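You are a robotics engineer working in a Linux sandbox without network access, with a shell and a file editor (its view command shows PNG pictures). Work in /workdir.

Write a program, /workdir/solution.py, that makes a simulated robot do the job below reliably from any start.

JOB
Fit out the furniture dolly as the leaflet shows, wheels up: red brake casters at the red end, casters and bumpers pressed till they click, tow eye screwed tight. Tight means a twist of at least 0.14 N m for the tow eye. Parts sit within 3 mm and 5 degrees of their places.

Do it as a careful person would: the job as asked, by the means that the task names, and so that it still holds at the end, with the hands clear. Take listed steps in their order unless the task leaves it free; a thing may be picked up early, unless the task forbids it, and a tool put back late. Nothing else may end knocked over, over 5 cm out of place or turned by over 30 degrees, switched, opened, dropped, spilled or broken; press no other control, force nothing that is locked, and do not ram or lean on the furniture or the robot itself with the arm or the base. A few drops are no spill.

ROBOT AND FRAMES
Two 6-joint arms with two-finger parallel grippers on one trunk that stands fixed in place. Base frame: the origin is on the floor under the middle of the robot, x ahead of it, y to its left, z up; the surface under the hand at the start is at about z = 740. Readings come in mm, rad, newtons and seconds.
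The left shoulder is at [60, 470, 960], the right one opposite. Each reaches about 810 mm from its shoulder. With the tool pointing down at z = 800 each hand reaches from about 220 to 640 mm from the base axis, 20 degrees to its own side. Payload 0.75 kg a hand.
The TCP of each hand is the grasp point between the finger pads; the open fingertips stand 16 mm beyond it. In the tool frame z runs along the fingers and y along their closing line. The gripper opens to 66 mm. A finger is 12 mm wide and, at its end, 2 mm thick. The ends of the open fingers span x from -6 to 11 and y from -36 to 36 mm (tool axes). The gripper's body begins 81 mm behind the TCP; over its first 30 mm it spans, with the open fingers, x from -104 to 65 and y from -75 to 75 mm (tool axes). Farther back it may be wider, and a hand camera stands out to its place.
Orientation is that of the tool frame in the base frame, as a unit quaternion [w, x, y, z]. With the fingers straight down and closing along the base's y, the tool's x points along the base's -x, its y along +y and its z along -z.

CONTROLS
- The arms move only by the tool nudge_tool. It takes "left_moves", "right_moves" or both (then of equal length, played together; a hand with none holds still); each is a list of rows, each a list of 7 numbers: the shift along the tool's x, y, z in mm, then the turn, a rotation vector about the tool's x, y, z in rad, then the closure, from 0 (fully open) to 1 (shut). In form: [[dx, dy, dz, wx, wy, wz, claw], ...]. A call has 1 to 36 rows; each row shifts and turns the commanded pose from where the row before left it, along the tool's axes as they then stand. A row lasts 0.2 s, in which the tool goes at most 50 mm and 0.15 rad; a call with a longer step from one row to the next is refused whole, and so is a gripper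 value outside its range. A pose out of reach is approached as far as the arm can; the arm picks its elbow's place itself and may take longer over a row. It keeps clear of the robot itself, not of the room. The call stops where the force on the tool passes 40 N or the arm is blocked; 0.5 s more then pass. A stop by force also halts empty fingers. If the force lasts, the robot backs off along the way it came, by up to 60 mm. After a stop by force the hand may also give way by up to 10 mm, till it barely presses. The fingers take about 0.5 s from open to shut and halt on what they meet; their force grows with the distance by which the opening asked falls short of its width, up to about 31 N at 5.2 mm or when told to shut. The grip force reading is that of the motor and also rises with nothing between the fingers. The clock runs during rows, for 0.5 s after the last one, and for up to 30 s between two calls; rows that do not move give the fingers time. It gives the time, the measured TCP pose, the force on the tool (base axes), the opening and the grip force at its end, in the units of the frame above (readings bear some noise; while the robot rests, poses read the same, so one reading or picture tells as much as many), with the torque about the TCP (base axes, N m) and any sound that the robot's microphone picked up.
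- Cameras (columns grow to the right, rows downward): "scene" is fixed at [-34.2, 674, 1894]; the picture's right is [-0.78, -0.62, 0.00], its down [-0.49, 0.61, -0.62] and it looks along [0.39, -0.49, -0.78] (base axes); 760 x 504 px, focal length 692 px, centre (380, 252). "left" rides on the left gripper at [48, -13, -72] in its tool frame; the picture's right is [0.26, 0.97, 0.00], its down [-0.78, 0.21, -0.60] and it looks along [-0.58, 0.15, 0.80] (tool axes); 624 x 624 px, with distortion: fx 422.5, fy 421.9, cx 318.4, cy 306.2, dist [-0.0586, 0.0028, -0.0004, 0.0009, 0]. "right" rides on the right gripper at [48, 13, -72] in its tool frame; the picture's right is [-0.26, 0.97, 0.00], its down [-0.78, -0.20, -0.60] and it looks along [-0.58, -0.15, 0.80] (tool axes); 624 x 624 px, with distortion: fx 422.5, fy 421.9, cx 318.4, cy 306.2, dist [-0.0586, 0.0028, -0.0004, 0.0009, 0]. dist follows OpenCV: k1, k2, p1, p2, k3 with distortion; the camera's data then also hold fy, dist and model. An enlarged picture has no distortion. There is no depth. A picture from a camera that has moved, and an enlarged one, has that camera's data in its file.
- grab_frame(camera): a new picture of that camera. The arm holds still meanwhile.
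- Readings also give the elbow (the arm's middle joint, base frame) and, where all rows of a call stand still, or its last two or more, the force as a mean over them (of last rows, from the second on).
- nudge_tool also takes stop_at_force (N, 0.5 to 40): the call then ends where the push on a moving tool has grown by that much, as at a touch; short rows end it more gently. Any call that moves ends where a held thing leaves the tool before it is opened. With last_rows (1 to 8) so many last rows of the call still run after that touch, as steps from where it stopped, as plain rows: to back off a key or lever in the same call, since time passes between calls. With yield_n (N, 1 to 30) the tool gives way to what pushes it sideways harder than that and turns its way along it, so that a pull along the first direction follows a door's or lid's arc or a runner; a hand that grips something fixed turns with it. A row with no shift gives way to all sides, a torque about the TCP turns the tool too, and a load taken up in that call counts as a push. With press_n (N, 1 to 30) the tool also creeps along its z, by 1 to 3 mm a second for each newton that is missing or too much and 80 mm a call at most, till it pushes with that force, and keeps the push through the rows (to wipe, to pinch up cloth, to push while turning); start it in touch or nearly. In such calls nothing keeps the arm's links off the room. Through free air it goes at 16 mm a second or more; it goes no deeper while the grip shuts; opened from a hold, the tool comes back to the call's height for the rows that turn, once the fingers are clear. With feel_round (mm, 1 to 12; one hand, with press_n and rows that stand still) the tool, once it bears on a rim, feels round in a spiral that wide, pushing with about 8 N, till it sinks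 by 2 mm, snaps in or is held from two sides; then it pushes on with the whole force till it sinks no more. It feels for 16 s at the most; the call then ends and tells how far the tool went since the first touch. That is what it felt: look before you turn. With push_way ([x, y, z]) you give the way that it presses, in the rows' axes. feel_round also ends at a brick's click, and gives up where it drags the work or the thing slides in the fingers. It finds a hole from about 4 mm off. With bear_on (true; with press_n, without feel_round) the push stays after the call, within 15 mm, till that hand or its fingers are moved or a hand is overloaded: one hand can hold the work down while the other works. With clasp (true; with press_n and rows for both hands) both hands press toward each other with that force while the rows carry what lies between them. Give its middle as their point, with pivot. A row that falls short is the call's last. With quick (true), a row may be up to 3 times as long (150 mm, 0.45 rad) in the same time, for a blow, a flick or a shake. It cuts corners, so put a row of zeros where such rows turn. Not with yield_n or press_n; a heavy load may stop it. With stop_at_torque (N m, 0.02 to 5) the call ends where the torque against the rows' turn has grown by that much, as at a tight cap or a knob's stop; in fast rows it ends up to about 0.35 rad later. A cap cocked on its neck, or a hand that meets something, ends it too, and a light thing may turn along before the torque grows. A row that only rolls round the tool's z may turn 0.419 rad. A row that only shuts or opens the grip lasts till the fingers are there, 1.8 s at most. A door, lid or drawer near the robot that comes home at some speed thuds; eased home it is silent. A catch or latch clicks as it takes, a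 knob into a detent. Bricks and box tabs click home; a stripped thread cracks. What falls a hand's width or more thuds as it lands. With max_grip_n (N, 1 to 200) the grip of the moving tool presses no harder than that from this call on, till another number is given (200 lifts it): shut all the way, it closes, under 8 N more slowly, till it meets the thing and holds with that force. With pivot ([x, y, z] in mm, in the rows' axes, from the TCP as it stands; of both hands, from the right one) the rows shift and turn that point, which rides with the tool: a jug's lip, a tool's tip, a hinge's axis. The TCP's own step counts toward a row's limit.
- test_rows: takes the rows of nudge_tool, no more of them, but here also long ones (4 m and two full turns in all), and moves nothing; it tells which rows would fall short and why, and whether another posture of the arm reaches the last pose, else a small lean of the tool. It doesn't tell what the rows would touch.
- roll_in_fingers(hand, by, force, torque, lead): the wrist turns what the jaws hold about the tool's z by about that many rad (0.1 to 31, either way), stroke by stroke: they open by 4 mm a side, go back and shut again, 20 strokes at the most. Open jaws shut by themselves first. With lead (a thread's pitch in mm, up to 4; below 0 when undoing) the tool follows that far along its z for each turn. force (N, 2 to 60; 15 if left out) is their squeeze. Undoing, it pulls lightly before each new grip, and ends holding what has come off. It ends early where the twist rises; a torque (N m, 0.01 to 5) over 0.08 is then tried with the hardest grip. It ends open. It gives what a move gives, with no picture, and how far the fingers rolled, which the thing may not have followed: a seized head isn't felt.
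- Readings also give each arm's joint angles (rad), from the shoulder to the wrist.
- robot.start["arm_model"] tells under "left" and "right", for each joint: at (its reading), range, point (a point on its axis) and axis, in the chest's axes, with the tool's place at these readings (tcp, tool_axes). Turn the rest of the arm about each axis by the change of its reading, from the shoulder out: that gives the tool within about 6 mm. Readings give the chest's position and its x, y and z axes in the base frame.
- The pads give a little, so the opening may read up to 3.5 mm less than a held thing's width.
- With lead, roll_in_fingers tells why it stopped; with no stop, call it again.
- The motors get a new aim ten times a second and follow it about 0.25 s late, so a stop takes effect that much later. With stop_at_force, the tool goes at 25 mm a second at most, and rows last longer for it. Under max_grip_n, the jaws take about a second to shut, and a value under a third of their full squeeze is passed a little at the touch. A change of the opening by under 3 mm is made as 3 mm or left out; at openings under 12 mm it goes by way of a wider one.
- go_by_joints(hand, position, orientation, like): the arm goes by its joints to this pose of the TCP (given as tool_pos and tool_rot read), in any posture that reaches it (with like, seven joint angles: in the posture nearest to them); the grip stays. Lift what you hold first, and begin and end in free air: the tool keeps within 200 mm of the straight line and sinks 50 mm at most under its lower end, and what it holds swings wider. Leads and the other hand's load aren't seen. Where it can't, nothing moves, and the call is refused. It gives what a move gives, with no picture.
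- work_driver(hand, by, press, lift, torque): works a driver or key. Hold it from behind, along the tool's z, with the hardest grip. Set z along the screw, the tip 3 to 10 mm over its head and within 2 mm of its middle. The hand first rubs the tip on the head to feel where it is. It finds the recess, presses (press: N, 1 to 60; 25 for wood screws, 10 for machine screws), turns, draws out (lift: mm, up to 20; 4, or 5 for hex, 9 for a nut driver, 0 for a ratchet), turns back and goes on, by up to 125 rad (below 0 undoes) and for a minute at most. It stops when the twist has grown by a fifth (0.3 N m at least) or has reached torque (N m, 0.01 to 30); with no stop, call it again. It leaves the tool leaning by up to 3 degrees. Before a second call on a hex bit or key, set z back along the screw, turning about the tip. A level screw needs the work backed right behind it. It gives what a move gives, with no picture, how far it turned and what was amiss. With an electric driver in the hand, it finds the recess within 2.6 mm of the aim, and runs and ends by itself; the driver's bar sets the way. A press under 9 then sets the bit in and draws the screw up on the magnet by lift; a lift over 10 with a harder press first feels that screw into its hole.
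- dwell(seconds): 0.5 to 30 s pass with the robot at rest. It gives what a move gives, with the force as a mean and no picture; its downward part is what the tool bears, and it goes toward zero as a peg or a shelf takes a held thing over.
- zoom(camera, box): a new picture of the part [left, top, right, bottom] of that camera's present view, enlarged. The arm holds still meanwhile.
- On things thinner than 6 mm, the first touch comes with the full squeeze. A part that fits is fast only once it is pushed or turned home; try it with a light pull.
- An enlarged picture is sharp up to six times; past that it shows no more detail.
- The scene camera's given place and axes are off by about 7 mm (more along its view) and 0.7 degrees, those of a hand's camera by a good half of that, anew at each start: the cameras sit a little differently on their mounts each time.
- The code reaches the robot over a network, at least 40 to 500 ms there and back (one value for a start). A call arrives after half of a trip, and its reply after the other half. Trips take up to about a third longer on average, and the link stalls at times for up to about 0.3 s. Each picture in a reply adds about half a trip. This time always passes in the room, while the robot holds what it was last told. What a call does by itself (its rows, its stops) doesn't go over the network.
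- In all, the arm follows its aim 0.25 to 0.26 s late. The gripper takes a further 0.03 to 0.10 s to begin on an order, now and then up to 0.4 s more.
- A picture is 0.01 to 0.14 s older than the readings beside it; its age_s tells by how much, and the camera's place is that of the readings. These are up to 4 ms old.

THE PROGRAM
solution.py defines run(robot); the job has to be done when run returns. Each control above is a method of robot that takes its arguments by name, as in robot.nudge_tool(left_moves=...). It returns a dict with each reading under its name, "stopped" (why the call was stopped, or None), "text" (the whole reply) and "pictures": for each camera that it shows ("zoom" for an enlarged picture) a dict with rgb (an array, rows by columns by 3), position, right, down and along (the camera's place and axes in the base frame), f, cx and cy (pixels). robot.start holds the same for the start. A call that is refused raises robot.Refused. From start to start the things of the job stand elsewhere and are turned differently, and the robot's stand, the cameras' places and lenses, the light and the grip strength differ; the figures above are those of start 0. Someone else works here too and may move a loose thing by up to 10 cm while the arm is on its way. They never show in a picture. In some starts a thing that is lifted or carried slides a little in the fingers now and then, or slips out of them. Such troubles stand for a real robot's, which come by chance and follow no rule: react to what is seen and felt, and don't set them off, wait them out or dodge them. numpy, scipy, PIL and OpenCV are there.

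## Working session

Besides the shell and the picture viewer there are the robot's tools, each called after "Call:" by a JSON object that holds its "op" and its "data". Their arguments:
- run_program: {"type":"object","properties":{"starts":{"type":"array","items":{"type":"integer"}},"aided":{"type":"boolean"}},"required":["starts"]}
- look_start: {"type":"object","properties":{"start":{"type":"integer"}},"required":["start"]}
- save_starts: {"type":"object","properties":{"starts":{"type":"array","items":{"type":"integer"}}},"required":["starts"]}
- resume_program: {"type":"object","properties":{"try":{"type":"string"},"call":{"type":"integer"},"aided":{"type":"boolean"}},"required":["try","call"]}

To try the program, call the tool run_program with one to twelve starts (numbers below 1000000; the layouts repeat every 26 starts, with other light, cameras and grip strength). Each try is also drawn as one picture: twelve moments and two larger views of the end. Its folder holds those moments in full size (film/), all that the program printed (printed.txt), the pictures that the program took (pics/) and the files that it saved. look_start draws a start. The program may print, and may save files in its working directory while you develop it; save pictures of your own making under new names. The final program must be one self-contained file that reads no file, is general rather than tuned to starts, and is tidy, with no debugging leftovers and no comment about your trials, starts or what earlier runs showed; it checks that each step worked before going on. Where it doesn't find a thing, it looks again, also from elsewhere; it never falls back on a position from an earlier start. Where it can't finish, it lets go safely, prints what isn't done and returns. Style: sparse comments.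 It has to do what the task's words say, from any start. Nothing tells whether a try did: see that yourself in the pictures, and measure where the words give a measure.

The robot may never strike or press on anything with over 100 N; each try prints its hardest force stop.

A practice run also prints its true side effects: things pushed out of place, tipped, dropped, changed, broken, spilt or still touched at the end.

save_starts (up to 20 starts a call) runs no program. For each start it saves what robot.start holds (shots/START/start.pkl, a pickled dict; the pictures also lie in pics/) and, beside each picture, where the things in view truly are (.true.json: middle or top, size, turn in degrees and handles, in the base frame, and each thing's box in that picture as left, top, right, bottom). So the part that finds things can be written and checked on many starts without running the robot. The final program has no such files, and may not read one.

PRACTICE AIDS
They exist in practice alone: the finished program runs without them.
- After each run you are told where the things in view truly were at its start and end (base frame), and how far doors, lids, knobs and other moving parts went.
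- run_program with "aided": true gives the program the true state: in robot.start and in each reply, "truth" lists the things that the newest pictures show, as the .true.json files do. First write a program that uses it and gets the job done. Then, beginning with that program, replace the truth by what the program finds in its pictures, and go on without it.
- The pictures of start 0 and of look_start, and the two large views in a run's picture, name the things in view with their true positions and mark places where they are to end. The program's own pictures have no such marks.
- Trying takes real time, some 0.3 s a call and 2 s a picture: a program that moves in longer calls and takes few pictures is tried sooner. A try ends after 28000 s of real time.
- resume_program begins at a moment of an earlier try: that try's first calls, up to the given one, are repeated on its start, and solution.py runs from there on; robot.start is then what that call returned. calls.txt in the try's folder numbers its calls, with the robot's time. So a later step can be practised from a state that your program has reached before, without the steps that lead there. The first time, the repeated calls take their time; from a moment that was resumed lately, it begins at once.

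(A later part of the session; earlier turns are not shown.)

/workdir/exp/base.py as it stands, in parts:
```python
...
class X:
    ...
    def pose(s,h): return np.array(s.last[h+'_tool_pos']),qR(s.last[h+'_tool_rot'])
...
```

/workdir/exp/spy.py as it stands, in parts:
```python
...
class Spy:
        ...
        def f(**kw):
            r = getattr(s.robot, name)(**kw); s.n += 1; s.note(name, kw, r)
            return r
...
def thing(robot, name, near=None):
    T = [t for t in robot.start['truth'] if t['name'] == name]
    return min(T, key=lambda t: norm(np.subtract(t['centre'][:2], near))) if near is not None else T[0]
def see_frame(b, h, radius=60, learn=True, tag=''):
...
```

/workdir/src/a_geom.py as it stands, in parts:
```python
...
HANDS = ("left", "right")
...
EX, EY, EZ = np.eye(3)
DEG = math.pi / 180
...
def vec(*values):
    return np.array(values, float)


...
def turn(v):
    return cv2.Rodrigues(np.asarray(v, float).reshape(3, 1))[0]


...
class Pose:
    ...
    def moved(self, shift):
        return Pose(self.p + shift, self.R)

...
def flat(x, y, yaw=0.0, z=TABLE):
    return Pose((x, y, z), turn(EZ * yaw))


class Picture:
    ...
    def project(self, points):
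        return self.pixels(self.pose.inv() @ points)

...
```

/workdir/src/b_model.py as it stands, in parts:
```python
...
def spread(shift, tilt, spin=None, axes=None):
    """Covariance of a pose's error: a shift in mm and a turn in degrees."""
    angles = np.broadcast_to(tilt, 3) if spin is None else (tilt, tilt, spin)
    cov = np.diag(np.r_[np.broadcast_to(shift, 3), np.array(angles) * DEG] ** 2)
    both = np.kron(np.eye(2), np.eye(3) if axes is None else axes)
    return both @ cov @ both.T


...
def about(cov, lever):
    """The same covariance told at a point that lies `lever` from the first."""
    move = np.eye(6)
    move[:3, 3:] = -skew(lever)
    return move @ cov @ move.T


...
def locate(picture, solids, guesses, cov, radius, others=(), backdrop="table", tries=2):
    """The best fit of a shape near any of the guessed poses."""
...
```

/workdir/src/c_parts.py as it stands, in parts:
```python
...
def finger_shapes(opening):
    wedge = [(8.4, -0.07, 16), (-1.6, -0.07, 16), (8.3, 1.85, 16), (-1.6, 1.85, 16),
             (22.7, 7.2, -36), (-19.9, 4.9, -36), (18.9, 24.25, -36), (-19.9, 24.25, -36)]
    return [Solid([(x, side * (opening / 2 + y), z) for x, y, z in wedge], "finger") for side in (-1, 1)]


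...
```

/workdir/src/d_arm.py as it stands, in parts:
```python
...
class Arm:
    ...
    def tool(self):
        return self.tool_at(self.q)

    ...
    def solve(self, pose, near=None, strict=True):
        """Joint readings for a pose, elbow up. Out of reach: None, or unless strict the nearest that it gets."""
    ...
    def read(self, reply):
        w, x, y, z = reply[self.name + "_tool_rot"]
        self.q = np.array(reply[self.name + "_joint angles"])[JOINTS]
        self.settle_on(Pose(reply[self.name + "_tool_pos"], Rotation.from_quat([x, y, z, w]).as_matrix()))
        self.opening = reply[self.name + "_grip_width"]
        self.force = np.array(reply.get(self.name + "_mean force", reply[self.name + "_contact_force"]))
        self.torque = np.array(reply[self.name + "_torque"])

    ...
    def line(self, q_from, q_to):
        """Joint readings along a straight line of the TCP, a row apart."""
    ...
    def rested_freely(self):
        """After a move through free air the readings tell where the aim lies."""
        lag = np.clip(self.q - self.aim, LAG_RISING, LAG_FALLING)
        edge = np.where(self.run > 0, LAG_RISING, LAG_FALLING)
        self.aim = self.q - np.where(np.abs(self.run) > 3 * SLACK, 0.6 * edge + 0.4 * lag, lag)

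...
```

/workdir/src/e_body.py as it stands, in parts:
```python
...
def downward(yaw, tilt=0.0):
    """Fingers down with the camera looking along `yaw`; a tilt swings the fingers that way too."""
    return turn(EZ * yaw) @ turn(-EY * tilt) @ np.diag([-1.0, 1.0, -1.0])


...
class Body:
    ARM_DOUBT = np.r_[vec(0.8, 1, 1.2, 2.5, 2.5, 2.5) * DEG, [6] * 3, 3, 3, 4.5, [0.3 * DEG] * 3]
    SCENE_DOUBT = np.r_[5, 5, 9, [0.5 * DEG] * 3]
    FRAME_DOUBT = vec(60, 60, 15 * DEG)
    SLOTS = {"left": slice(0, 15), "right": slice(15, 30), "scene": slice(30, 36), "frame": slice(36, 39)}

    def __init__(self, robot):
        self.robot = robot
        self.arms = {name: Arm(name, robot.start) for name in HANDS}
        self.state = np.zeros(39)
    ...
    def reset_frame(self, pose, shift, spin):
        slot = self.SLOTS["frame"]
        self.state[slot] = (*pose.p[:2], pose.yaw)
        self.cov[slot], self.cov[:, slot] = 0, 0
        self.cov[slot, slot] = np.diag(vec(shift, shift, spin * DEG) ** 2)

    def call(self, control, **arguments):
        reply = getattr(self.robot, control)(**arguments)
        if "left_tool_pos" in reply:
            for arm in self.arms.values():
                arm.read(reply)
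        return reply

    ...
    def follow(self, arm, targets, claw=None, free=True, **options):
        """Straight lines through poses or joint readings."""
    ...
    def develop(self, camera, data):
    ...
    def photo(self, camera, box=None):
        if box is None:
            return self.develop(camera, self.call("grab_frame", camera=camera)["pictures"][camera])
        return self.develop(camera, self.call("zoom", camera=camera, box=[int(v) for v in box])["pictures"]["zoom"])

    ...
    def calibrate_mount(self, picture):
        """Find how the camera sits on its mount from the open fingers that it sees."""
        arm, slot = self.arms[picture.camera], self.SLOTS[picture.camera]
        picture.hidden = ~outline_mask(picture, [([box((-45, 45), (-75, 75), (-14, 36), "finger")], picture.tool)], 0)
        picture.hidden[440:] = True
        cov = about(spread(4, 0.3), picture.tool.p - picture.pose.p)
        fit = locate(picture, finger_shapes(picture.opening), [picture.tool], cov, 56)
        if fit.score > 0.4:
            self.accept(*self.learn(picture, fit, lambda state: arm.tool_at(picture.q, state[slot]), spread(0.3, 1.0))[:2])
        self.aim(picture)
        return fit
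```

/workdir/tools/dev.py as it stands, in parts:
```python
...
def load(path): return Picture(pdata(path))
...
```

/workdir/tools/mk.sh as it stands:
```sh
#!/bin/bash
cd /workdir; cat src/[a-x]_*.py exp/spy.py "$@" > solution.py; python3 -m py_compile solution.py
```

View /tmp/a.png

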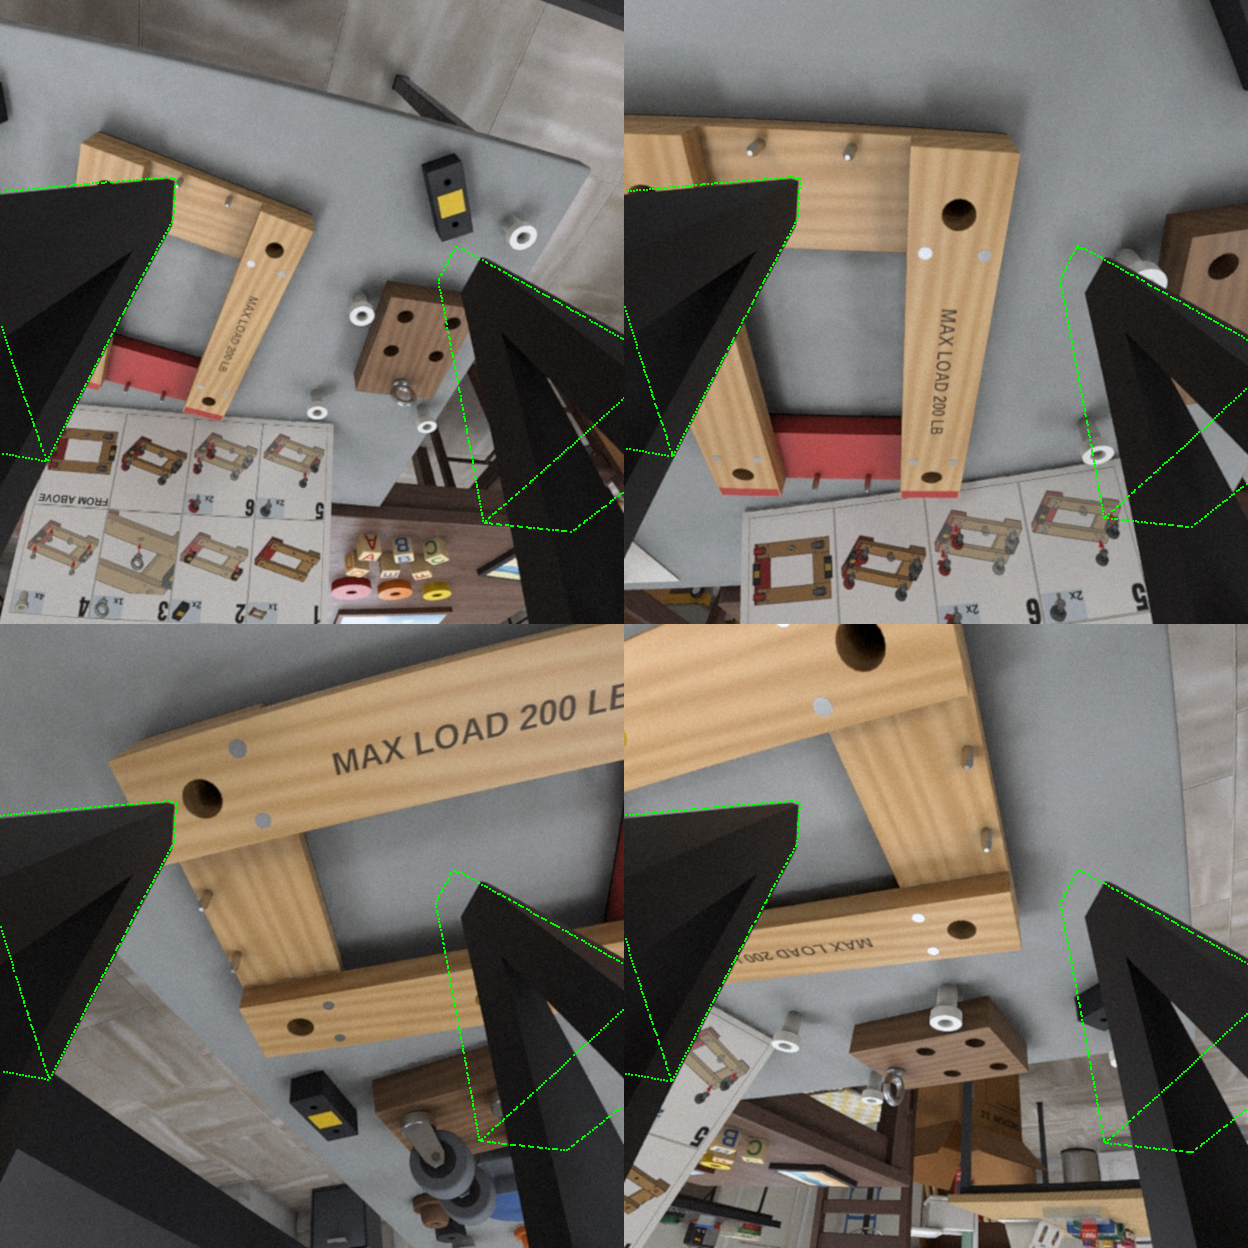

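```bash
cd /workdir && python3 - <<'EOF'
s=open('src/e_body.py').read()
s=s.replace("""        cov = about(spread(4, 0.3), picture.tool.p - picture.pose.p)
        fit = locate(picture, finger_shapes(picture.opening), [picture.tool], cov, 56)
""","""        cov = about(spread(4, 0.3), picture.tool.p - picture.pose.p)
        guesses = [picture.tool.moved(picture.pose.R[:, 2] * depth) for depth in range(-15, 16, 5)]
        fit = locate(picture, finger_shapes(picture.opening), guesses, cov, 66, tries=4)
""")
open('src/e_body.py','w').write(s)
EOF
cat > /tmp/t.py <<'EOF'
exec(open('/workdir/tools/dev.py').read())
for s in range(13):
    class R: start=pickle.load(open(f'shots/{s}/start.pkl','rb'))
    b=Body(R); out=[]
    for h in HANDS:
        t=time.time(); f=b.calibrate_mount(b.develop(h,R.start['pictures'][h])); out.append('%.2f %d %s %.1fs'%(f.score,f.count,b.arms[h].errors[9:12],time.time()-t))
    print(s,*out)
EOF
python3 /tmp/t.py
```

```text
0 0.90 240 [1.03 1.14 1.43] 1.0s 0.86 178 [ 0.14 -1.93  2.4 ] 0.9s
1 0.85 206 [-0.16 -0.1  -4.74] 0.9s 0.85 237 [-0.75  2.47  1.52] 0.9s
2 0.81 189 [-0.57 -2.83 -4.53] 0.9s 0.86 198 [-0.28  0.38  0.38] 0.9s
3 0.87 241 [-1.91  0.75  0.83] 1.0s 0.80 179 [ 2.24 -1.98 -1.53] 0.9s
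4 0.94 250 [-1.29  0.17  2.8 ] 1.0s 0.96 204 [-1.65 -0.91  3.47] 0.9s
5 0.87 216 [-0.34  0.81 -4.17] 0.9s 0.88 197 [-0.7  -1.52 -1.98] 0.9s
6 0.91 199 [ 3.17 -0.47  1.88] 0.9s 0.93 199 [-2.56 -1.11  3.34] 0.9s
7 0.99 249 [ 1.59  1.34 12.46] 0.9s 0.93 208 [0.58 1.01 2.39] 0.9s
8 0.97 209 [ 3.91 -1.21  1.62] 0.9s 0.88 199 [ 5.92 -3.34 14.81] 0.9s
9 0.92 186 [-1.93 -2.86 10.25] 0.9s 0.94 203 [-4.5  -1.87  2.47] 0.9s
10 0.88 199 [-2.03 -4.28 -4.05] 1.0s 0.95 209 [-0.49  1.24  3.54] 0.9s
11 0.88 202 [-2.54 -1.52  0.26] 1.0s 0.88 198 [ 1.37 -2.61 -2.24] 1.0s
12 0.90 214 [-2.61 -0.79 -2.  ] 0.9s 0.95 202 [ 2.81 -4.66  2.66] 1.0s
```

```bash
cd /workdir && python3 - <<'EOF'
s=open('src/e_body.py').read()
s=s.replace("[6] * 3, 3, 3, 4.5, [0.3 * DEG] * 3]","[6] * 3, 3, 3, 7, [0.3 * DEG] * 3]")
s=s.replace("""        cov = about(spread(4, 0.3), picture.tool.p - picture.pose.p)
        guesses = [picture.tool.moved(picture.pose.R[:, 2] * depth) for depth in range(-15, 16, 5)]
""","""        cov = about(spread((4, 4, 8), 0.3, axes=picture.pose.R), picture.tool.p - picture.pose.p)
        guesses = [picture.tool.moved(picture.pose.R[:, 2] * depth) for depth in range(-20, 21, 5)]
""")
open('src/e_body.py','w').write(s)
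EOF
cat > exp/e7.py <<'EOF'
def run(robot):
    robot = Spy(robot); b = Body(robot)
    t = thing(robot, 'dolly frame'); b.reset_frame(flat(*t['centre'][:2], t['yaw'] * DEG), 1, .5)
    for h in HANDS: b.calibrate_mount(b.develop(h, robot.start['pictures'][h]))
    rows = {}
    for h, s in zip(HANDS, (1, -1)):
        a = b.arms[h]; P = Pose((a.shoulder + turn(EZ * s * 40 * DEG) @ vec(230, 0, 40)), downward(s * 40 * DEG))
        rows[h + '_moves'] = a.rows(a.line(a.q, a.solve(P)))
    n = max(map(len, rows.values())) + 1
    b.call('nudge_tool', **{k: v + [[0.] * 7] * (n - len(v)) for k, v in rows.items()})
    for a in b.arms.values(): a.rested_freely()
    p = b.photo('scene')
    for y0, y1 in ((-480, -140), (-170, 170), (140, 480)):
        px = p.project(np.array(list(itertools.product((250, 730), (y0, y1), (740, 800)))))
        lo, hi = np.maximum(px.min(0), 0), np.minimum(px.max(0), p.size)
        z = b.photo('scene', (*lo, *hi)); print(lo, hi, z.size, z.f)
    for h, s in zip(HANDS, (1, -1)):
        a = b.arms[h]; q0 = a.q.copy()
        for p, yaw, t in [((430, 380, 960), -10, 0), ((380, 120, 930), -20, 0), ((500, 130, 900), -130, 0), ((370, 0, 900), 50, 12), ((480, 230, 930), 100, 0)]:
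            P = Pose(np.multiply(p, (1, s, 1)), downward(yaw * s * DEG, t * DEG))
            b.follow(a, [a.solve(P)])
            if p[1] < 200: see_frame(b, h)
            else: b.photo(h)
        print(h, a.errors[:6] / DEG, a.errors[6:12], a.errors[12:] / DEG)
        b.follow(a, [q0])
EOF
tools/mk.sh exp/e7.py
```

```text
(no output)
```

Call:
{"op": "run_program", "data": {"starts": [0,1,2,3,4,5,6,7,8,9,10,11], "aided": true}}

```text
start 0: the program ran to its end; ended at 68 s after 27 calls; force stops 0; side effects: none; picture: runs/012_start0/film.png
truly, at the start (base frame, mm): dolly frame middle [535.0, 15.0, 760.0], turned -1.0 degrees; caster bushing middle [692.0, 365.0, 759.0], turned -130.0 degrees; caster bushing middle [398.0, 342.0, 759.0], turned -112.0 degrees; caster bushing middle [391.0, 172.0, 759.0], turned 13.0 degrees; caster bushing middle [540.0, 183.0, 759.0], turned -171.0 degrees; plain caster middle [455.0, -199.0, 784.0], turned 19.0 degrees; plain caster middle [512.0, -322.0, 756.0], turned 61.0 degrees; brake caster middle [540.0, -170.0, 784.0], turned 19.0 degrees; brake caster middle [562.0, -236.0, 784.0], turned 19.0 degrees; end bumper middle [359.0, 268.0, 753.0], turned -73.0 degrees; end bumper middle [348.0, -181.0, 753.0], turned 22.0 degrees; tow eye middle [579.0, 283.0, 789.0], turned -88.0 degrees; caster wheel middle [466.0, -195.0, 817.0], turned to -0.0 degrees (shut 0.0, open 360.0); caster wheel middle [541.0, -169.0, 817.0], turned to 0.0 degrees (shut 0.0, open 360.0); bushing block middle [524.0, 282.0, 757.0], turned -88.0 degrees; caster block middle [502.0, -220.0, 757.0], turned -71.0 degrees
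truly, at the end (base frame, mm): dolly frame middle [535.0, 15.0, 760.0], turned -1.0 degrees; caster bushing middle [692.0, 365.0, 759.0], turned -130.0 degrees; caster bushing middle [398.0, 342.0, 759.0], turned -112.0 degrees; caster bushing middle [391.0, 172.0, 759.0], turned 13.0 degrees; caster bushing middle [540.0, 183.0, 759.0], turned -171.0 degrees; plain caster middle [455.0, -199.0, 784.0], turned 19.0 degrees; plain caster middle [512.0, -322.0, 756.0], turned 61.0 degrees; brake caster middle [540.0, -170.0, 784.0], turned 19.0 degrees; brake caster middle [562.0, -236.0, 784.0], turned 19.0 degrees; end bumper middle [359.0, 268.0, 753.0], turned -73.0 degrees; end bumper middle [348.0, -181.0, 753.0], turned 22.0 degrees; tow eye middle [579.0, 283.0, 789.0], turned -88.0 degrees; tension knob middle [380.0, -620.0, 752.0], turned 90.0 degrees; top hub middle [380.0, -710.0, 756.0], turned 90.0 degrees; worn brake middle [380.0, -525.0, 756.0], turned 90.0 degrees; new brake middle [490.0, -710.0, 756.0], turned 90.0 degrees
truly, parts that move: caster wheel turns from 0 (shut) to 360 (open) degrees: -0 at the start, -0 to -0 on the way, -0 at the end; caster wheel turns from 0 (shut) to 360 (open) degrees: 0 at the start, 0 to 0 on the way, 0 at the end; caster wheel turns from 0 (shut) to 360 (open) degrees: 0 at the start, 0 to 0 on the way, 0 at the end; caster wheel turns from 0 (shut) to 360 (open) degrees: 0 at the start, 0 to 0 on the way, 0 at the end
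[340.   90.2] [605.6 291.2] [760. 504.] [1736.1 1736.1]
[239.8 158.7] [532.9 400.2] [760. 504.] [1441.9 1441.9]
[115.5 241.7] [442.5 504. ] [760. 504.] [1326.8 1326.8]
 left frame fit 0.99 738 surprise 3.4 tool err [-4.  -1.5  1.3] [-3.06, 2.01, 1.34]
 left frame fit 0.98 664 surprise 4.1 tool err [-0.9  3.6  0.8] [-0.11, 0.2, 0.0]
 left frame fit 0.99 452 surprise 2.4 tool err [-0.  -0.2  1. ] [-0.21, -0.09, -0.2]
left [-1.2 -0.4 -0.3  3.7 -0.1 -1.2] [-2.6  3.  -2.9  1.   1.1  1.4] [-0.  -0.1 -0. ]
 right frame fit 0.91 676 surprise 1.3 tool err [-3.6  4.4  7.9] [0.76, -0.31, -1.74]
 right frame fit 0.98 687 surprise 14.0 tool err [ 2.7 -3.9 -0.1] [-0.21, -0.27, 0.03]
 right frame fit 0.90 354 surprise 23.7 tool err [-1.2  3.8 -1.1] [0.04, -0.22, 0.26]
right [-0.5 -0.   0.3  0.2 -1.4  0.7] [-6.4  3.4  9.4 -0.1 -2.1  1.6] [ 0.4  0.  -0. ]

start 1: the program ran to its end; ended at 58 s after 27 calls; force stops 0; side effects: none; picture: runs/012_start1/film.png
truly, at the start (base frame, mm): dolly frame middle [481.0, 1.0, 760.0], turned 10.0 degrees; caster bushing middle [616.0, 180.0, 759.0], turned -80.0 degrees; caster bushing middle [701.0, 321.0, 759.0], turned 19.0 degrees; caster bushing middle [358.0, 324.0, 759.0], turned -5.0 degrees; caster bushing middle [366.0, 223.0, 759.0], turned 41.0 degrees; plain caster middle [487.0, -229.0, 784.0], turned -17.0 degrees; plain caster middle [466.0, -296.0, 784.0], turned -17.0 degrees; brake caster middle [572.0, -256.0, 784.0], turned -17.0 degrees; brake caster middle [551.0, -323.0, 784.0], turned -17.0 degrees; end bumper middle [304.0, 235.0, 753.0], turned -4.0 degrees; end bumper middle [385.0, -223.0, 753.0], turned 170.0 degrees; tow eye middle [541.0, 286.0, 789.0], turned -90.0 degrees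; caster wheel middle [498.0, -233.0, 817.0], turned to -0.0 degrees (shut 0.0, open 360.0); caster wheel middle [477.0, -299.0, 817.0], turned to -0.0 degrees (shut 0.0, open 360.0); bushing block middle [486.0, 287.0, 757.0], turned -90.0 degrees; caster wheel middle [574.0, -257.0, 817.0], turned to 0.0 degrees (shut 0.0, open 360.0)
truly, at the end (base frame, mm): dolly frame middle [481.0, 1.0, 760.0], turned 10.0 degrees; caster bushing middle [616.0, 180.0, 759.0], turned -80.0 degrees; caster bushing middle [701.0, 321.0, 759.0], turned 19.0 degrees; caster bushing middle [358.0, 324.0, 759.0], turned -5.0 degrees; caster bushing middle [366.0, 223.0, 759.0], turned 41.0 degrees; plain caster middle [487.0, -229.0, 784.0], turned -17.0 degrees; plain caster middle [466.0, -296.0, 784.0], turned -17.0 degrees; brake caster middle [572.0, -256.0, 784.0], turned -17.0 degrees; brake caster middle [551.0, -323.0, 784.0], turned -17.0 degrees; end bumper middle [304.0, 235.0, 753.0], turned -4.0 degrees; end bumper middle [385.0, -223.0, 753.0], turned 170.0 degrees; tow eye middle [541.0, 286.0, 789.0], turned -90.0 degrees; tension knob middle [330.0, -620.0, 752.0], turned 90.0 degrees; top hub middle [330.0, -710.0, 756.0], turned 90.0 degrees; worn brake middle [330.0, -525.0, 756.0], turned 90.0 degrees; new brake middle [440.0, -710.0, 756.0], turned 90.0 degrees
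truly, parts that move: caster wheel turns from 0 (shut) to 360 (open) degrees: -0 at the start, -0 to -0 on the way, -0 at the end; caster wheel turns from 0 (shut) to 360 (open) degrees: -0 at the start, -0 to -0 on the way, -0 at the end; caster wheel turns from 0 (shut) to 360 (open) degrees: 0 at the start, 0 to 0 on the way, 0 at the end; caster wheel turns from 0 (shut) to 360 (open) degrees: -0 at the start, -0 to -0 on the way, -0 at the end; caster wheel turns from 0 (shut) to 360 (open) degrees: 0 at the start, 0 to 0 on the way, 0 at the end
[340.9 278. ] [670.6 504. ] [760. 504.] [1537.2 1537.2]
[299.2 169. ] [582.4 374.3] [760. 504.] [1693.9 1693.9]
[266.6  82.4] [514.7 249.4] [760. 504.] [2089.5 2089.5]
 left frame fit 0.97 735 surprise 0.1 tool err [ 1.1  0.5 -1.2] [0.25, -0.69, -0.17]
 left frame fit 0.98 955 surprise 3.1 tool err [ 0.4 -1.8  1.6] [-0.33, 0.41, -0.13]
 left frame fit 0.99 481 surprise 2.3 tool err [-1.8  0.9 -0.2] [-0.12, 0.06, -0.16]
left [ 0.4 -0.3  0.1 -0.3  0.1  0.6] [ 2.4  1.1 -2.6 -0.2 -0.4 -4.8] [-0.2  0.1  0. ]
 right frame fit 0.99 640 surprise 0.2 tool err [-0.5  1.  -0.6] [-0.21, -0.3, -0.58]
 right frame fit 0.97 742 surprise 3.7 tool err [-1.8 -1.4  0.8] [-0.15, -0.03, 0.07]
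 right frame fit 0.96 405 surprise 5.3 tool err [ 1.7  0.4 -1.1] [-0.46, 0.03, 0.21]
right [-0.3 -0.  -0.2 -0.4  0.3  0.1] [-3.2  2.8 -1.5 -0.6  2.6  1.7] [-0.1  0.   0. ]

start 2: the program ran to its end; ended at 57 s after 27 calls; force stops 0; side effects: none; picture: runs/012_start2/film.png
truly, at the start (base frame, mm): dolly frame middle [422.0, 86.0, 760.0], turned -177.0 degrees; caster bushing middle [437.0, 366.0, 759.0], turned -158.0 degrees; caster bushing middle [648.0, 304.0, 759.0], turned -112.0 degrees; caster bushing middle [649.0, 238.0, 759.0], turned 66.0 degrees; caster bushing middle [384.0, -74.0, 759.0], turned 34.0 degrees; plain caster middle [414.0, -226.0, 784.0], turned 6.0 degrees; plain caster middle [421.0, -296.0, 784.0], turned 6.0 degrees; brake caster middle [525.0, -120.0, 754.0], turned 28.0 degrees; brake caster middle [546.0, -297.0, 755.0], turned 109.0 degrees; end bumper middle [351.0, 333.0, 753.0], turned 40.0 degrees; end bumper middle [353.0, -138.0, 753.0], turned -93.0 degrees; tow eye middle [545.0, 284.0, 789.0], turned -90.0 degrees; caster wheel middle [425.0, -225.0, 817.0], turned to 0.0 degrees (shut 0.0, open 360.0); caster wheel middle [433.0, -295.0, 817.0], turned to -0.0 degrees (shut 0.0, open 360.0); caster wheel middle [542.0, -148.0, 754.0], turned to -0.0 degrees (shut 0.0, open 360.0); caster block middle [455.0, -257.0, 757.0], turned -84.0 degrees
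truly, at the end (base frame, mm): dolly frame middle [422.0, 86.0, 760.0], turned -177.0 degrees; caster bushing middle [437.0, 366.0, 759.0], turned -158.0 degrees; caster bushing middle [648.0, 304.0, 759.0], turned -112.0 degrees; caster bushing middle [649.0, 238.0, 759.0], turned 66.0 degrees; caster bushing middle [384.0, -74.0, 759.0], turned 34.0 degrees; plain caster middle [414.0, -226.0, 784.0], turned 6.0 degrees; plain caster middle [421.0, -296.0, 784.0], turned 6.0 degrees; brake caster middle [525.0, -120.0, 754.0], turned 28.0 degrees; brake caster middle [546.0, -297.0, 755.0], turned 109.0 degrees; end bumper middle [351.0, 333.0, 753.0], turned 40.0 degrees; end bumper middle [353.0, -138.0, 753.0], turned -93.0 degrees; tow eye middle [545.0, 284.0, 789.0], turned -90.0 degrees; tension knob middle [330.0, -620.0, 752.0], turned 90.0 degrees; top hub middle [330.0, -710.0, 756.0], turned 90.0 degrees; worn brake middle [330.0, -525.0, 756.0], turned 90.0 degrees; new brake middle [440.0, -710.0, 756.0], turned 90.0 degrees
truly, parts that move: caster wheel turns from 0 (shut) to 360 (open) degrees: 0 at the start, 0 to 0 on the way, 0 at the end; caster wheel turns from 0 (shut) to 360 (open) degrees: -0 at the start, -0 to -0 on the way, -0 at the end; caster wheel turns from 0 (shut) to 360 (open) degrees: -0 at the start, -0 to -0 on the way, -0 at the end
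[255.4 116.3] [491.4 235.3] [760. 504.] [2229.6 2229.6]
[194.4 177.5] [477.3 335.7] [760. 504.] [1859.4 1859.4]
[104.7 261.6] [457.5 485.6] [760. 504.] [1490.6 1490.6]
 left frame fit 0.96 630 surprise 6.2 tool err [ 0.9 -4.1 -0.4] [1.5, -3.22, -5.28]
 left frame fit 0.95 646 surprise 1.5 tool err [ 1.  -0.7 -0.3] [0.25, 0.21, -0.01]
 left frame fit 0.90 792 surprise 2.5 tool err [-0.8 -0.7  0.4] [0.04, -0.2, -0.03]
left [ 1.2  0.   0.3 -3.6 -1.3 -2.8] [-2.6 -3.1  0.7 -0.2 -3.1 -4.8] [-0.  -0.2 -0.1]
 right frame fit 1.00 265 surprise 0.8 tool err [ 1.5 -2.6  0.7] [-1.61, -0.18, 1.49]
 right frame fit 0.83 624 surprise 2.7 tool err [ 0.7 -2.   1.3] [-0.4, 0.55, 0.2]
 right frame fit 0.96 378 surprise 3.2 tool err [-0.2  0.8  1.2] [-0.09, -0.05, -0.15]
right [-0.2 -0.1 -0.6 -1.3  2.  -1.7] [ 0.8  3.9 -1.7 -0.5  0.4  0.3] [0.1 0.2 0.1]

start 3: the program ran to its end; ended at 63 s after 27 calls; force stops 0; side effects: none; picture: runs/012_start3/film.png
truly, at the start (base frame, mm): dolly frame middle [550.0, 127.0, 760.0], turned -83.0 degrees; caster bushing middle [330.0, 296.0, 759.0], turned 49.0 degrees; caster bushing middle [333.0, 104.0, 759.0], turned -39.0 degrees; caster bushing middle [627.0, 439.0, 764.0], turned 91.0 degrees; caster bushing middle [410.0, 350.0, 759.0], turned -2.0 degrees; plain caster middle [504.0, -146.0, 784.0], turned -3.0 degrees; plain caster middle [500.0, -216.0, 784.0], turned -3.0 degrees; brake caster middle [593.0, -151.0, 784.0], turned -3.0 degrees; brake caster middle [590.0, -221.0, 784.0], turned -3.0 degrees; end bumper middle [377.0, 440.0, 753.0], turned -83.0 degrees; end bumper middle [367.0, -113.0, 753.0], turned -95.0 degrees; tow eye middle [599.0, 375.0, 789.0], turned -95.0 degrees; caster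 wheel middle [516.0, -147.0, 817.0], turned to -0.0 degrees (shut 0.0, open 360.0); caster wheel middle [512.0, -217.0, 817.0], turned to -0.0 degrees (shut 0.0, open 360.0); bushing block middle [545.0, 380.0, 757.0], turned -95.0 degrees; caster wheel middle [595.0, -151.0, 817.0], turned to 0.0 degrees (shut 0.0, open 360.0)
truly, at the end (base frame, mm): dolly frame middle [550.0, 127.0, 760.0], turned -83.0 degrees; caster bushing middle [330.0, 296.0, 759.0], turned 49.0 degrees; caster bushing middle [333.0, 104.0, 759.0], turned -39.0 degrees; caster bushing middle [627.0, 439.0, 764.0], turned 91.0 degrees; caster bushing middle [410.0, 350.0, 759.0], turned -2.0 degrees; plain caster middle [504.0, -146.0, 784.0], turned -3.0 degrees; plain caster middle [500.0, -216.0, 784.0], turned -3.0 degrees; brake caster middle [593.0, -151.0, 784.0], turned -3.0 degrees; brake caster middle [590.0, -221.0, 784.0], turned -3.0 degrees; end bumper middle [377.0, 440.0, 753.0], turned -83.0 degrees; end bumper middle [367.0, -113.0, 753.0], turned -95.0 degrees; tow eye middle [599.0, 375.0, 789.0], turned -95.0 degrees; top hub middle [380.0, -610.0, 756.0], turned 90.0 degrees; tension knob middle [380.0, -520.0, 752.0], turned 90.0 degrees; worn brake middle [380.0, -425.0, 756.0], turned 90.0 degrees; film dispenser stand middle [505.0, -475.0, 817.0], turned -90.0 degrees
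truly, parts that move: caster wheel turns from 0 (shut) to 360 (open) degrees: -0 at the start, -0 to -0 on the way, -0 at the end; caster wheel turns from 0 (shut) to 360 (open) degrees: -0 at the start, -0 to -0 on the way, -0 at the end; caster wheel turns from 0 (shut) to 360 (open) degrees: 0 at the start, 0 to 0 on the way, 0 at the end; caster wheel turns from 0 (shut) to 360 (open) degrees: -0 at the start, -0 to -0 on the way, -0 at the end; caster wheel turns from 0 (shut) to 360 (open) degrees: 0 at the start, 0 to 0 on the way, 0 at the end
[364.3 340.5] [760. 504.] [760. 504.] [1062.4 1062.4]
[287.7 217.8] [632.8 502.9] [760. 504.] [978.9 978.9]
[234.1 127.9] [522.3 340. ] [760. 504.] [1316. 1316.]
 left frame fit 0.99 731 surprise 0.6 tool err [ 2.6  3.6 -0.5] [1.5, -0.5, 0.79]
 left frame fit 1.00 645 surprise 4.4 tool err [-1.6 -0.6  0.4] [0.46, 0.63, 0.14]
 left frame fit 0.93 670 surprise 0.6 tool err [ 0.1 -0.3 -0.5] [0.1, -0.09, -0.0]
left [ 0.1  0.1 -0.4 -1.6  1.4  1.3] [ 1.  -1.8 -1.1 -1.6  0.7  0.9] [-0.2 -0.3 -0.2]
 right frame fit 0.90 377 surprise 0.8 tool err [ 0.3 -0.5 -1. ] [-0.84, -0.19, -1.85]
 right frame fit 0.97 578 surprise 5.3 tool err [-1.   2.9  0.5] [0.0, -0.82, -0.06]
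 right frame fit 1.00 315 surprise 3.7 tool err [0.2 1.2 1. ] [-0.62, 0.39, -0.06]
right [ 0.4 -0.1  0.2 -0.8  0.2  2.5] [ 1.   1.4 -0.3  2.7 -1.7 -1.4] [ 0.2 -0.3 -0.2]

start 4: the program ran to its end; ended at 56 s after 27 calls; force stops 0; side effects: none; picture: runs/012_start4/film.png
truly, at the start (base frame, mm): dolly frame middle [555.0, 27.0, 760.0], turned 86.0 degrees; caster bushing middle [360.0, 291.0, 759.0], turned -104.0 degrees; caster bushing middle [367.0, 212.0, 759.0], turned -158.0 degrees; caster bushing middle [308.0, 231.0, 759.0], turned 60.0 degrees; caster bushing middle [548.0, 368.0, 751.0], turned 0.0 degrees; plain caster middle [536.0, -241.0, 784.0], turned 27.0 degrees; plain caster middle [568.0, -303.0, 784.0], turned 27.0 degrees; brake caster middle [616.0, -200.0, 784.0], turned 27.0 degrees; brake caster middle [648.0, -263.0, 784.0], turned 27.0 degrees; end bumper middle [377.0, 111.0, 753.0], turned 25.0 degrees; end bumper middle [361.0, -153.0, 753.0], turned -92.0 degrees; tow eye middle [550.0, 279.0, 789.0], turned -95.0 degrees; top hub middle [330.0, -710.0, 756.0], turned 90.0 degrees; bushing block middle [496.0, 284.0, 757.0], turned -95.0 degrees; tension knob middle [330.0, -620.0, 752.0], turned 90.0 degrees; new brake middle [440.0, -710.0, 756.0], turned 90.0 degrees
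truly, at the end (base frame, mm): dolly frame middle [555.0, 27.0, 760.0], turned 86.0 degrees; caster bushing middle [360.0, 291.0, 759.0], turned -104.0 degrees; caster bushing middle [367.0, 212.0, 759.0], turned -158.0 degrees; caster bushing middle [308.0, 231.0, 759.0], turned 60.0 degrees; caster bushing middle [548.0, 368.0, 751.0], turned 0.0 degrees; plain caster middle [536.0, -241.0, 784.0], turned 27.0 degrees; plain caster middle [568.0, -303.0, 784.0], turned 27.0 degrees; brake caster middle [616.0, -200.0, 784.0], turned 27.0 degrees; brake caster middle [648.0, -263.0, 784.0], turned 27.0 degrees; end bumper middle [377.0, 111.0, 753.0], turned 25.0 degrees; end bumper middle [361.0, -153.0, 753.0], turned -92.0 degrees; tow eye middle [550.0, 279.0, 789.0], turned -95.0 degrees; tension knob middle [330.0, -620.0, 752.0], turned 90.0 degrees; top hub middle [330.0, -710.0, 756.0], turned 90.0 degrees; worn brake middle [330.0, -525.0, 756.0], turned 90.0 degrees; new brake middle [440.0, -710.0, 756.0], turned 90.0 degrees
truly, parts that move: caster wheel turns from 0 (shut) to 360 (open) degrees: -0 at the start, -0 to -0 on the way, -0 at the end; caster wheel turns from 0 (shut) to 360 (open) degrees: -0 at the start, -0 to -0 on the way, -0 at the end; caster wheel turns from 0 (shut) to 360 (open) degrees: -0 at the start, -0 to -0 on the way, -0 at the end; caster wheel turns from 0 (shut) to 360 (open) degrees: 0 at the start, 0 to 0 on the way, 0 at the end
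[322.7 179.1] [630.3 447.2] [760. 504.] [1104. 1104.]
[230.3 113.9] [505.4 327.6] [760. 504.] [1382.6 1382.6]
[157.7  60.8] [406.4 236. ] [760. 504.] [1681.1 1681.1]
 left frame fit 0.93 750 surprise 5.3 tool err [-0.1 -6.1 -0.7] [1.5, -3.15, -3.28]
 left frame fit 0.92 708 surprise 6.2 tool err [-2.4  2.  -1.4] [0.34, -0.55, 0.02]
 left frame fit 0.91 536 surprise 4.1 tool err [ 1.  -1.1 -1.1] [0.33, -0.16, 0.12]
left [ 0.9  0.7 -0.8 -3.7 -1.  -1.7] [-8.6 -2.9 -0.1 -1.4  0.4  2.9] [ 0.1 -0.1  0. ]
 right frame fit 0.98 582 surprise 6.8 tool err [ 1.8  2.4 -3.7] [-1.24, -2.22, -4.59]
 right frame fit 0.93 680 surprise 11.8 tool err [-1.6  3.4  3. ] [0.48, -0.19, 0.1]
 right frame fit 0.99 310 surprise 7.8 tool err [-0.3 -1.2 -1.5] [-0.32, 0.07, 0.36]
right [ 0.8 -0.4  0.3 -2.  -0.2  5.8] [ 0.7  3.  -4.3 -1.1 -1.   3.7] [-0.2 -0.4 -0.2]

start 5: the program ran to its end; ended at 55 s after 27 calls; force stops 0; side effects: none; picture: runs/012_start5/film.png
truly, at the start (base frame, mm): dolly frame middle [510.0, -75.0, 760.0], turned -90.0 degrees; caster bushing middle [619.0, 266.0, 759.0], turned -1.0 degrees; caster bushing middle [669.0, -92.0, 759.0], turned -169.0 degrees; caster bushing middle [423.0, 204.0, 759.0], turned 22.0 degrees; caster bushing middle [408.0, 145.0, 759.0], turned -1.0 degrees; plain caster middle [572.0, -292.0, 784.0], turned -13.0 degrees; plain caster middle [507.0, -371.0, 756.0], turned -12.0 degrees; brake caster middle [660.0, -312.0, 784.0], turned -13.0 degrees; brake caster middle [618.0, -404.0, 779.0], turned 88.0 degrees; end bumper middle [348.0, -11.0, 753.0], turned -2.0 degrees; end bumper middle [418.0, -335.0, 753.0], turned -165.0 degrees; tow eye middle [636.0, 162.0, 789.0], turned -97.0 degrees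; bushing block middle [581.0, 169.0, 757.0], turned -97.0 degrees; caster wheel middle [584.0, -294.0, 817.0], turned to 0.0 degrees (shut 0.0, open 360.0); caster wheel middle [512.0, -406.0, 753.0], turned to 0.0 degrees (shut 0.0, open 360.0); caster wheel middle [662.0, -312.0, 817.0], turned to 0.0 degrees (shut 0.0, open 360.0)
truly, at the end (base frame, mm): dolly frame middle [510.0, -75.0, 760.0], turned -90.0 degrees; caster bushing middle [619.0, 266.0, 759.0], turned -1.0 degrees; caster bushing middle [669.0, -92.0, 759.0], turned -169.0 degrees; caster bushing middle [423.0, 204.0, 759.0], turned 22.0 degrees; caster bushing middle [408.0, 145.0, 759.0], turned -1.0 degrees; plain caster middle [572.0, -292.0, 784.0], turned -13.0 degrees; plain caster middle [507.0, -371.0, 756.0], turned -12.0 degrees; brake caster middle [660.0, -312.0, 784.0], turned -13.0 degrees; brake caster middle [618.0, -404.0, 779.0], turned 88.0 degrees; end bumper middle [348.0, -11.0, 753.0], turned -2.0 degrees; end bumper middle [418.0, -335.0, 753.0], turned -165.0 degrees; tow eye middle [636.0, 162.0, 789.0], turned -97.0 degrees; worn brake middle [380.0, -625.0, 756.0], turned 90.0 degrees; tension knob middle [380.0, -720.0, 752.0], turned 90.0 degrees; top hub middle [380.0, -810.0, 756.0], turned 90.0 degrees; film dispenser stand middle [505.0, -675.0, 817.0], turned -90.0 degrees
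truly, parts that move: caster wheel turns from 0 (shut) to 360 (open) degrees: 0 at the start, 0 to 0 on the way, 0 at the end; caster wheel turns from 0 (shut) to 360 (open) degrees: 0 at the start, 0 to 0 on the way, 0 at the end; caster wheel turns from 0 (shut) to 360 (open) degrees: 0 at the start, 0 to 0 on the way, 0 at the end; caster wheel turns from 0 (shut) to 360 (open) degrees: 0 at the start, 0 to 0 on the way, 0 at the end; caster wheel turns from 0 (shut) to 360 (open) degrees: 0 at the start, 0 to 0 on the way, 0 at the end
[238.1  89.3] [527.3 294.8] [760. 504.] [1395.6 1395.6]
[148.3 193.3] [492.8 463.1] [760. 504.] [1059.6 1059.6]
[ 19.3 334. ] [444.9 504. ] [760. 504.] [1015.1 1015.1]
 left frame fit 0.98 387 surprise 1.1 tool err [-1.9 -2.  -0.1] [-0.95, -0.3, -2.22]
 left frame fit 0.93 673 surprise 2.0 tool err [0.1 1.3 0.8] [0.03, 0.46, -0.25]
 left frame fit 1.00 303 surprise 0.9 tool err [0.6 0.2 0.2] [-0.09, -0.09, -0.22]
left [-0.1 -0.2  0.2  0.5 -0.6 -2.6] [-1.3  0.6 -0.5 -0.1  0.7 -4.2] [-0.1 -0.2 -0.1]
 right frame fit 0.98 929 surprise 0.7 tool err [-1.4  2.8  0.3] [0.96, -0.16, -1.9]
 right frame fit 0.98 790 surprise 3.3 tool err [-1.7  0.4 -0.2] [0.14, -0.0, 0.03]
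 right frame fit 0.96 766 surprise 1.9 tool err [ 1.  -0.2 -0.5] [-0.18, 0.07, 0.08]
right [ 0.1  0.1 -0.3  0.6 -0.5  1.7] [-2.1 -1.2 -0.6 -0.5 -1.5 -1.7] [-0.1 -0.1 -0. ]

start 6: the program ran to its end; ended at 58 s after 27 calls; force stops 0; side effects: none; picture: runs/012_start6/film.png
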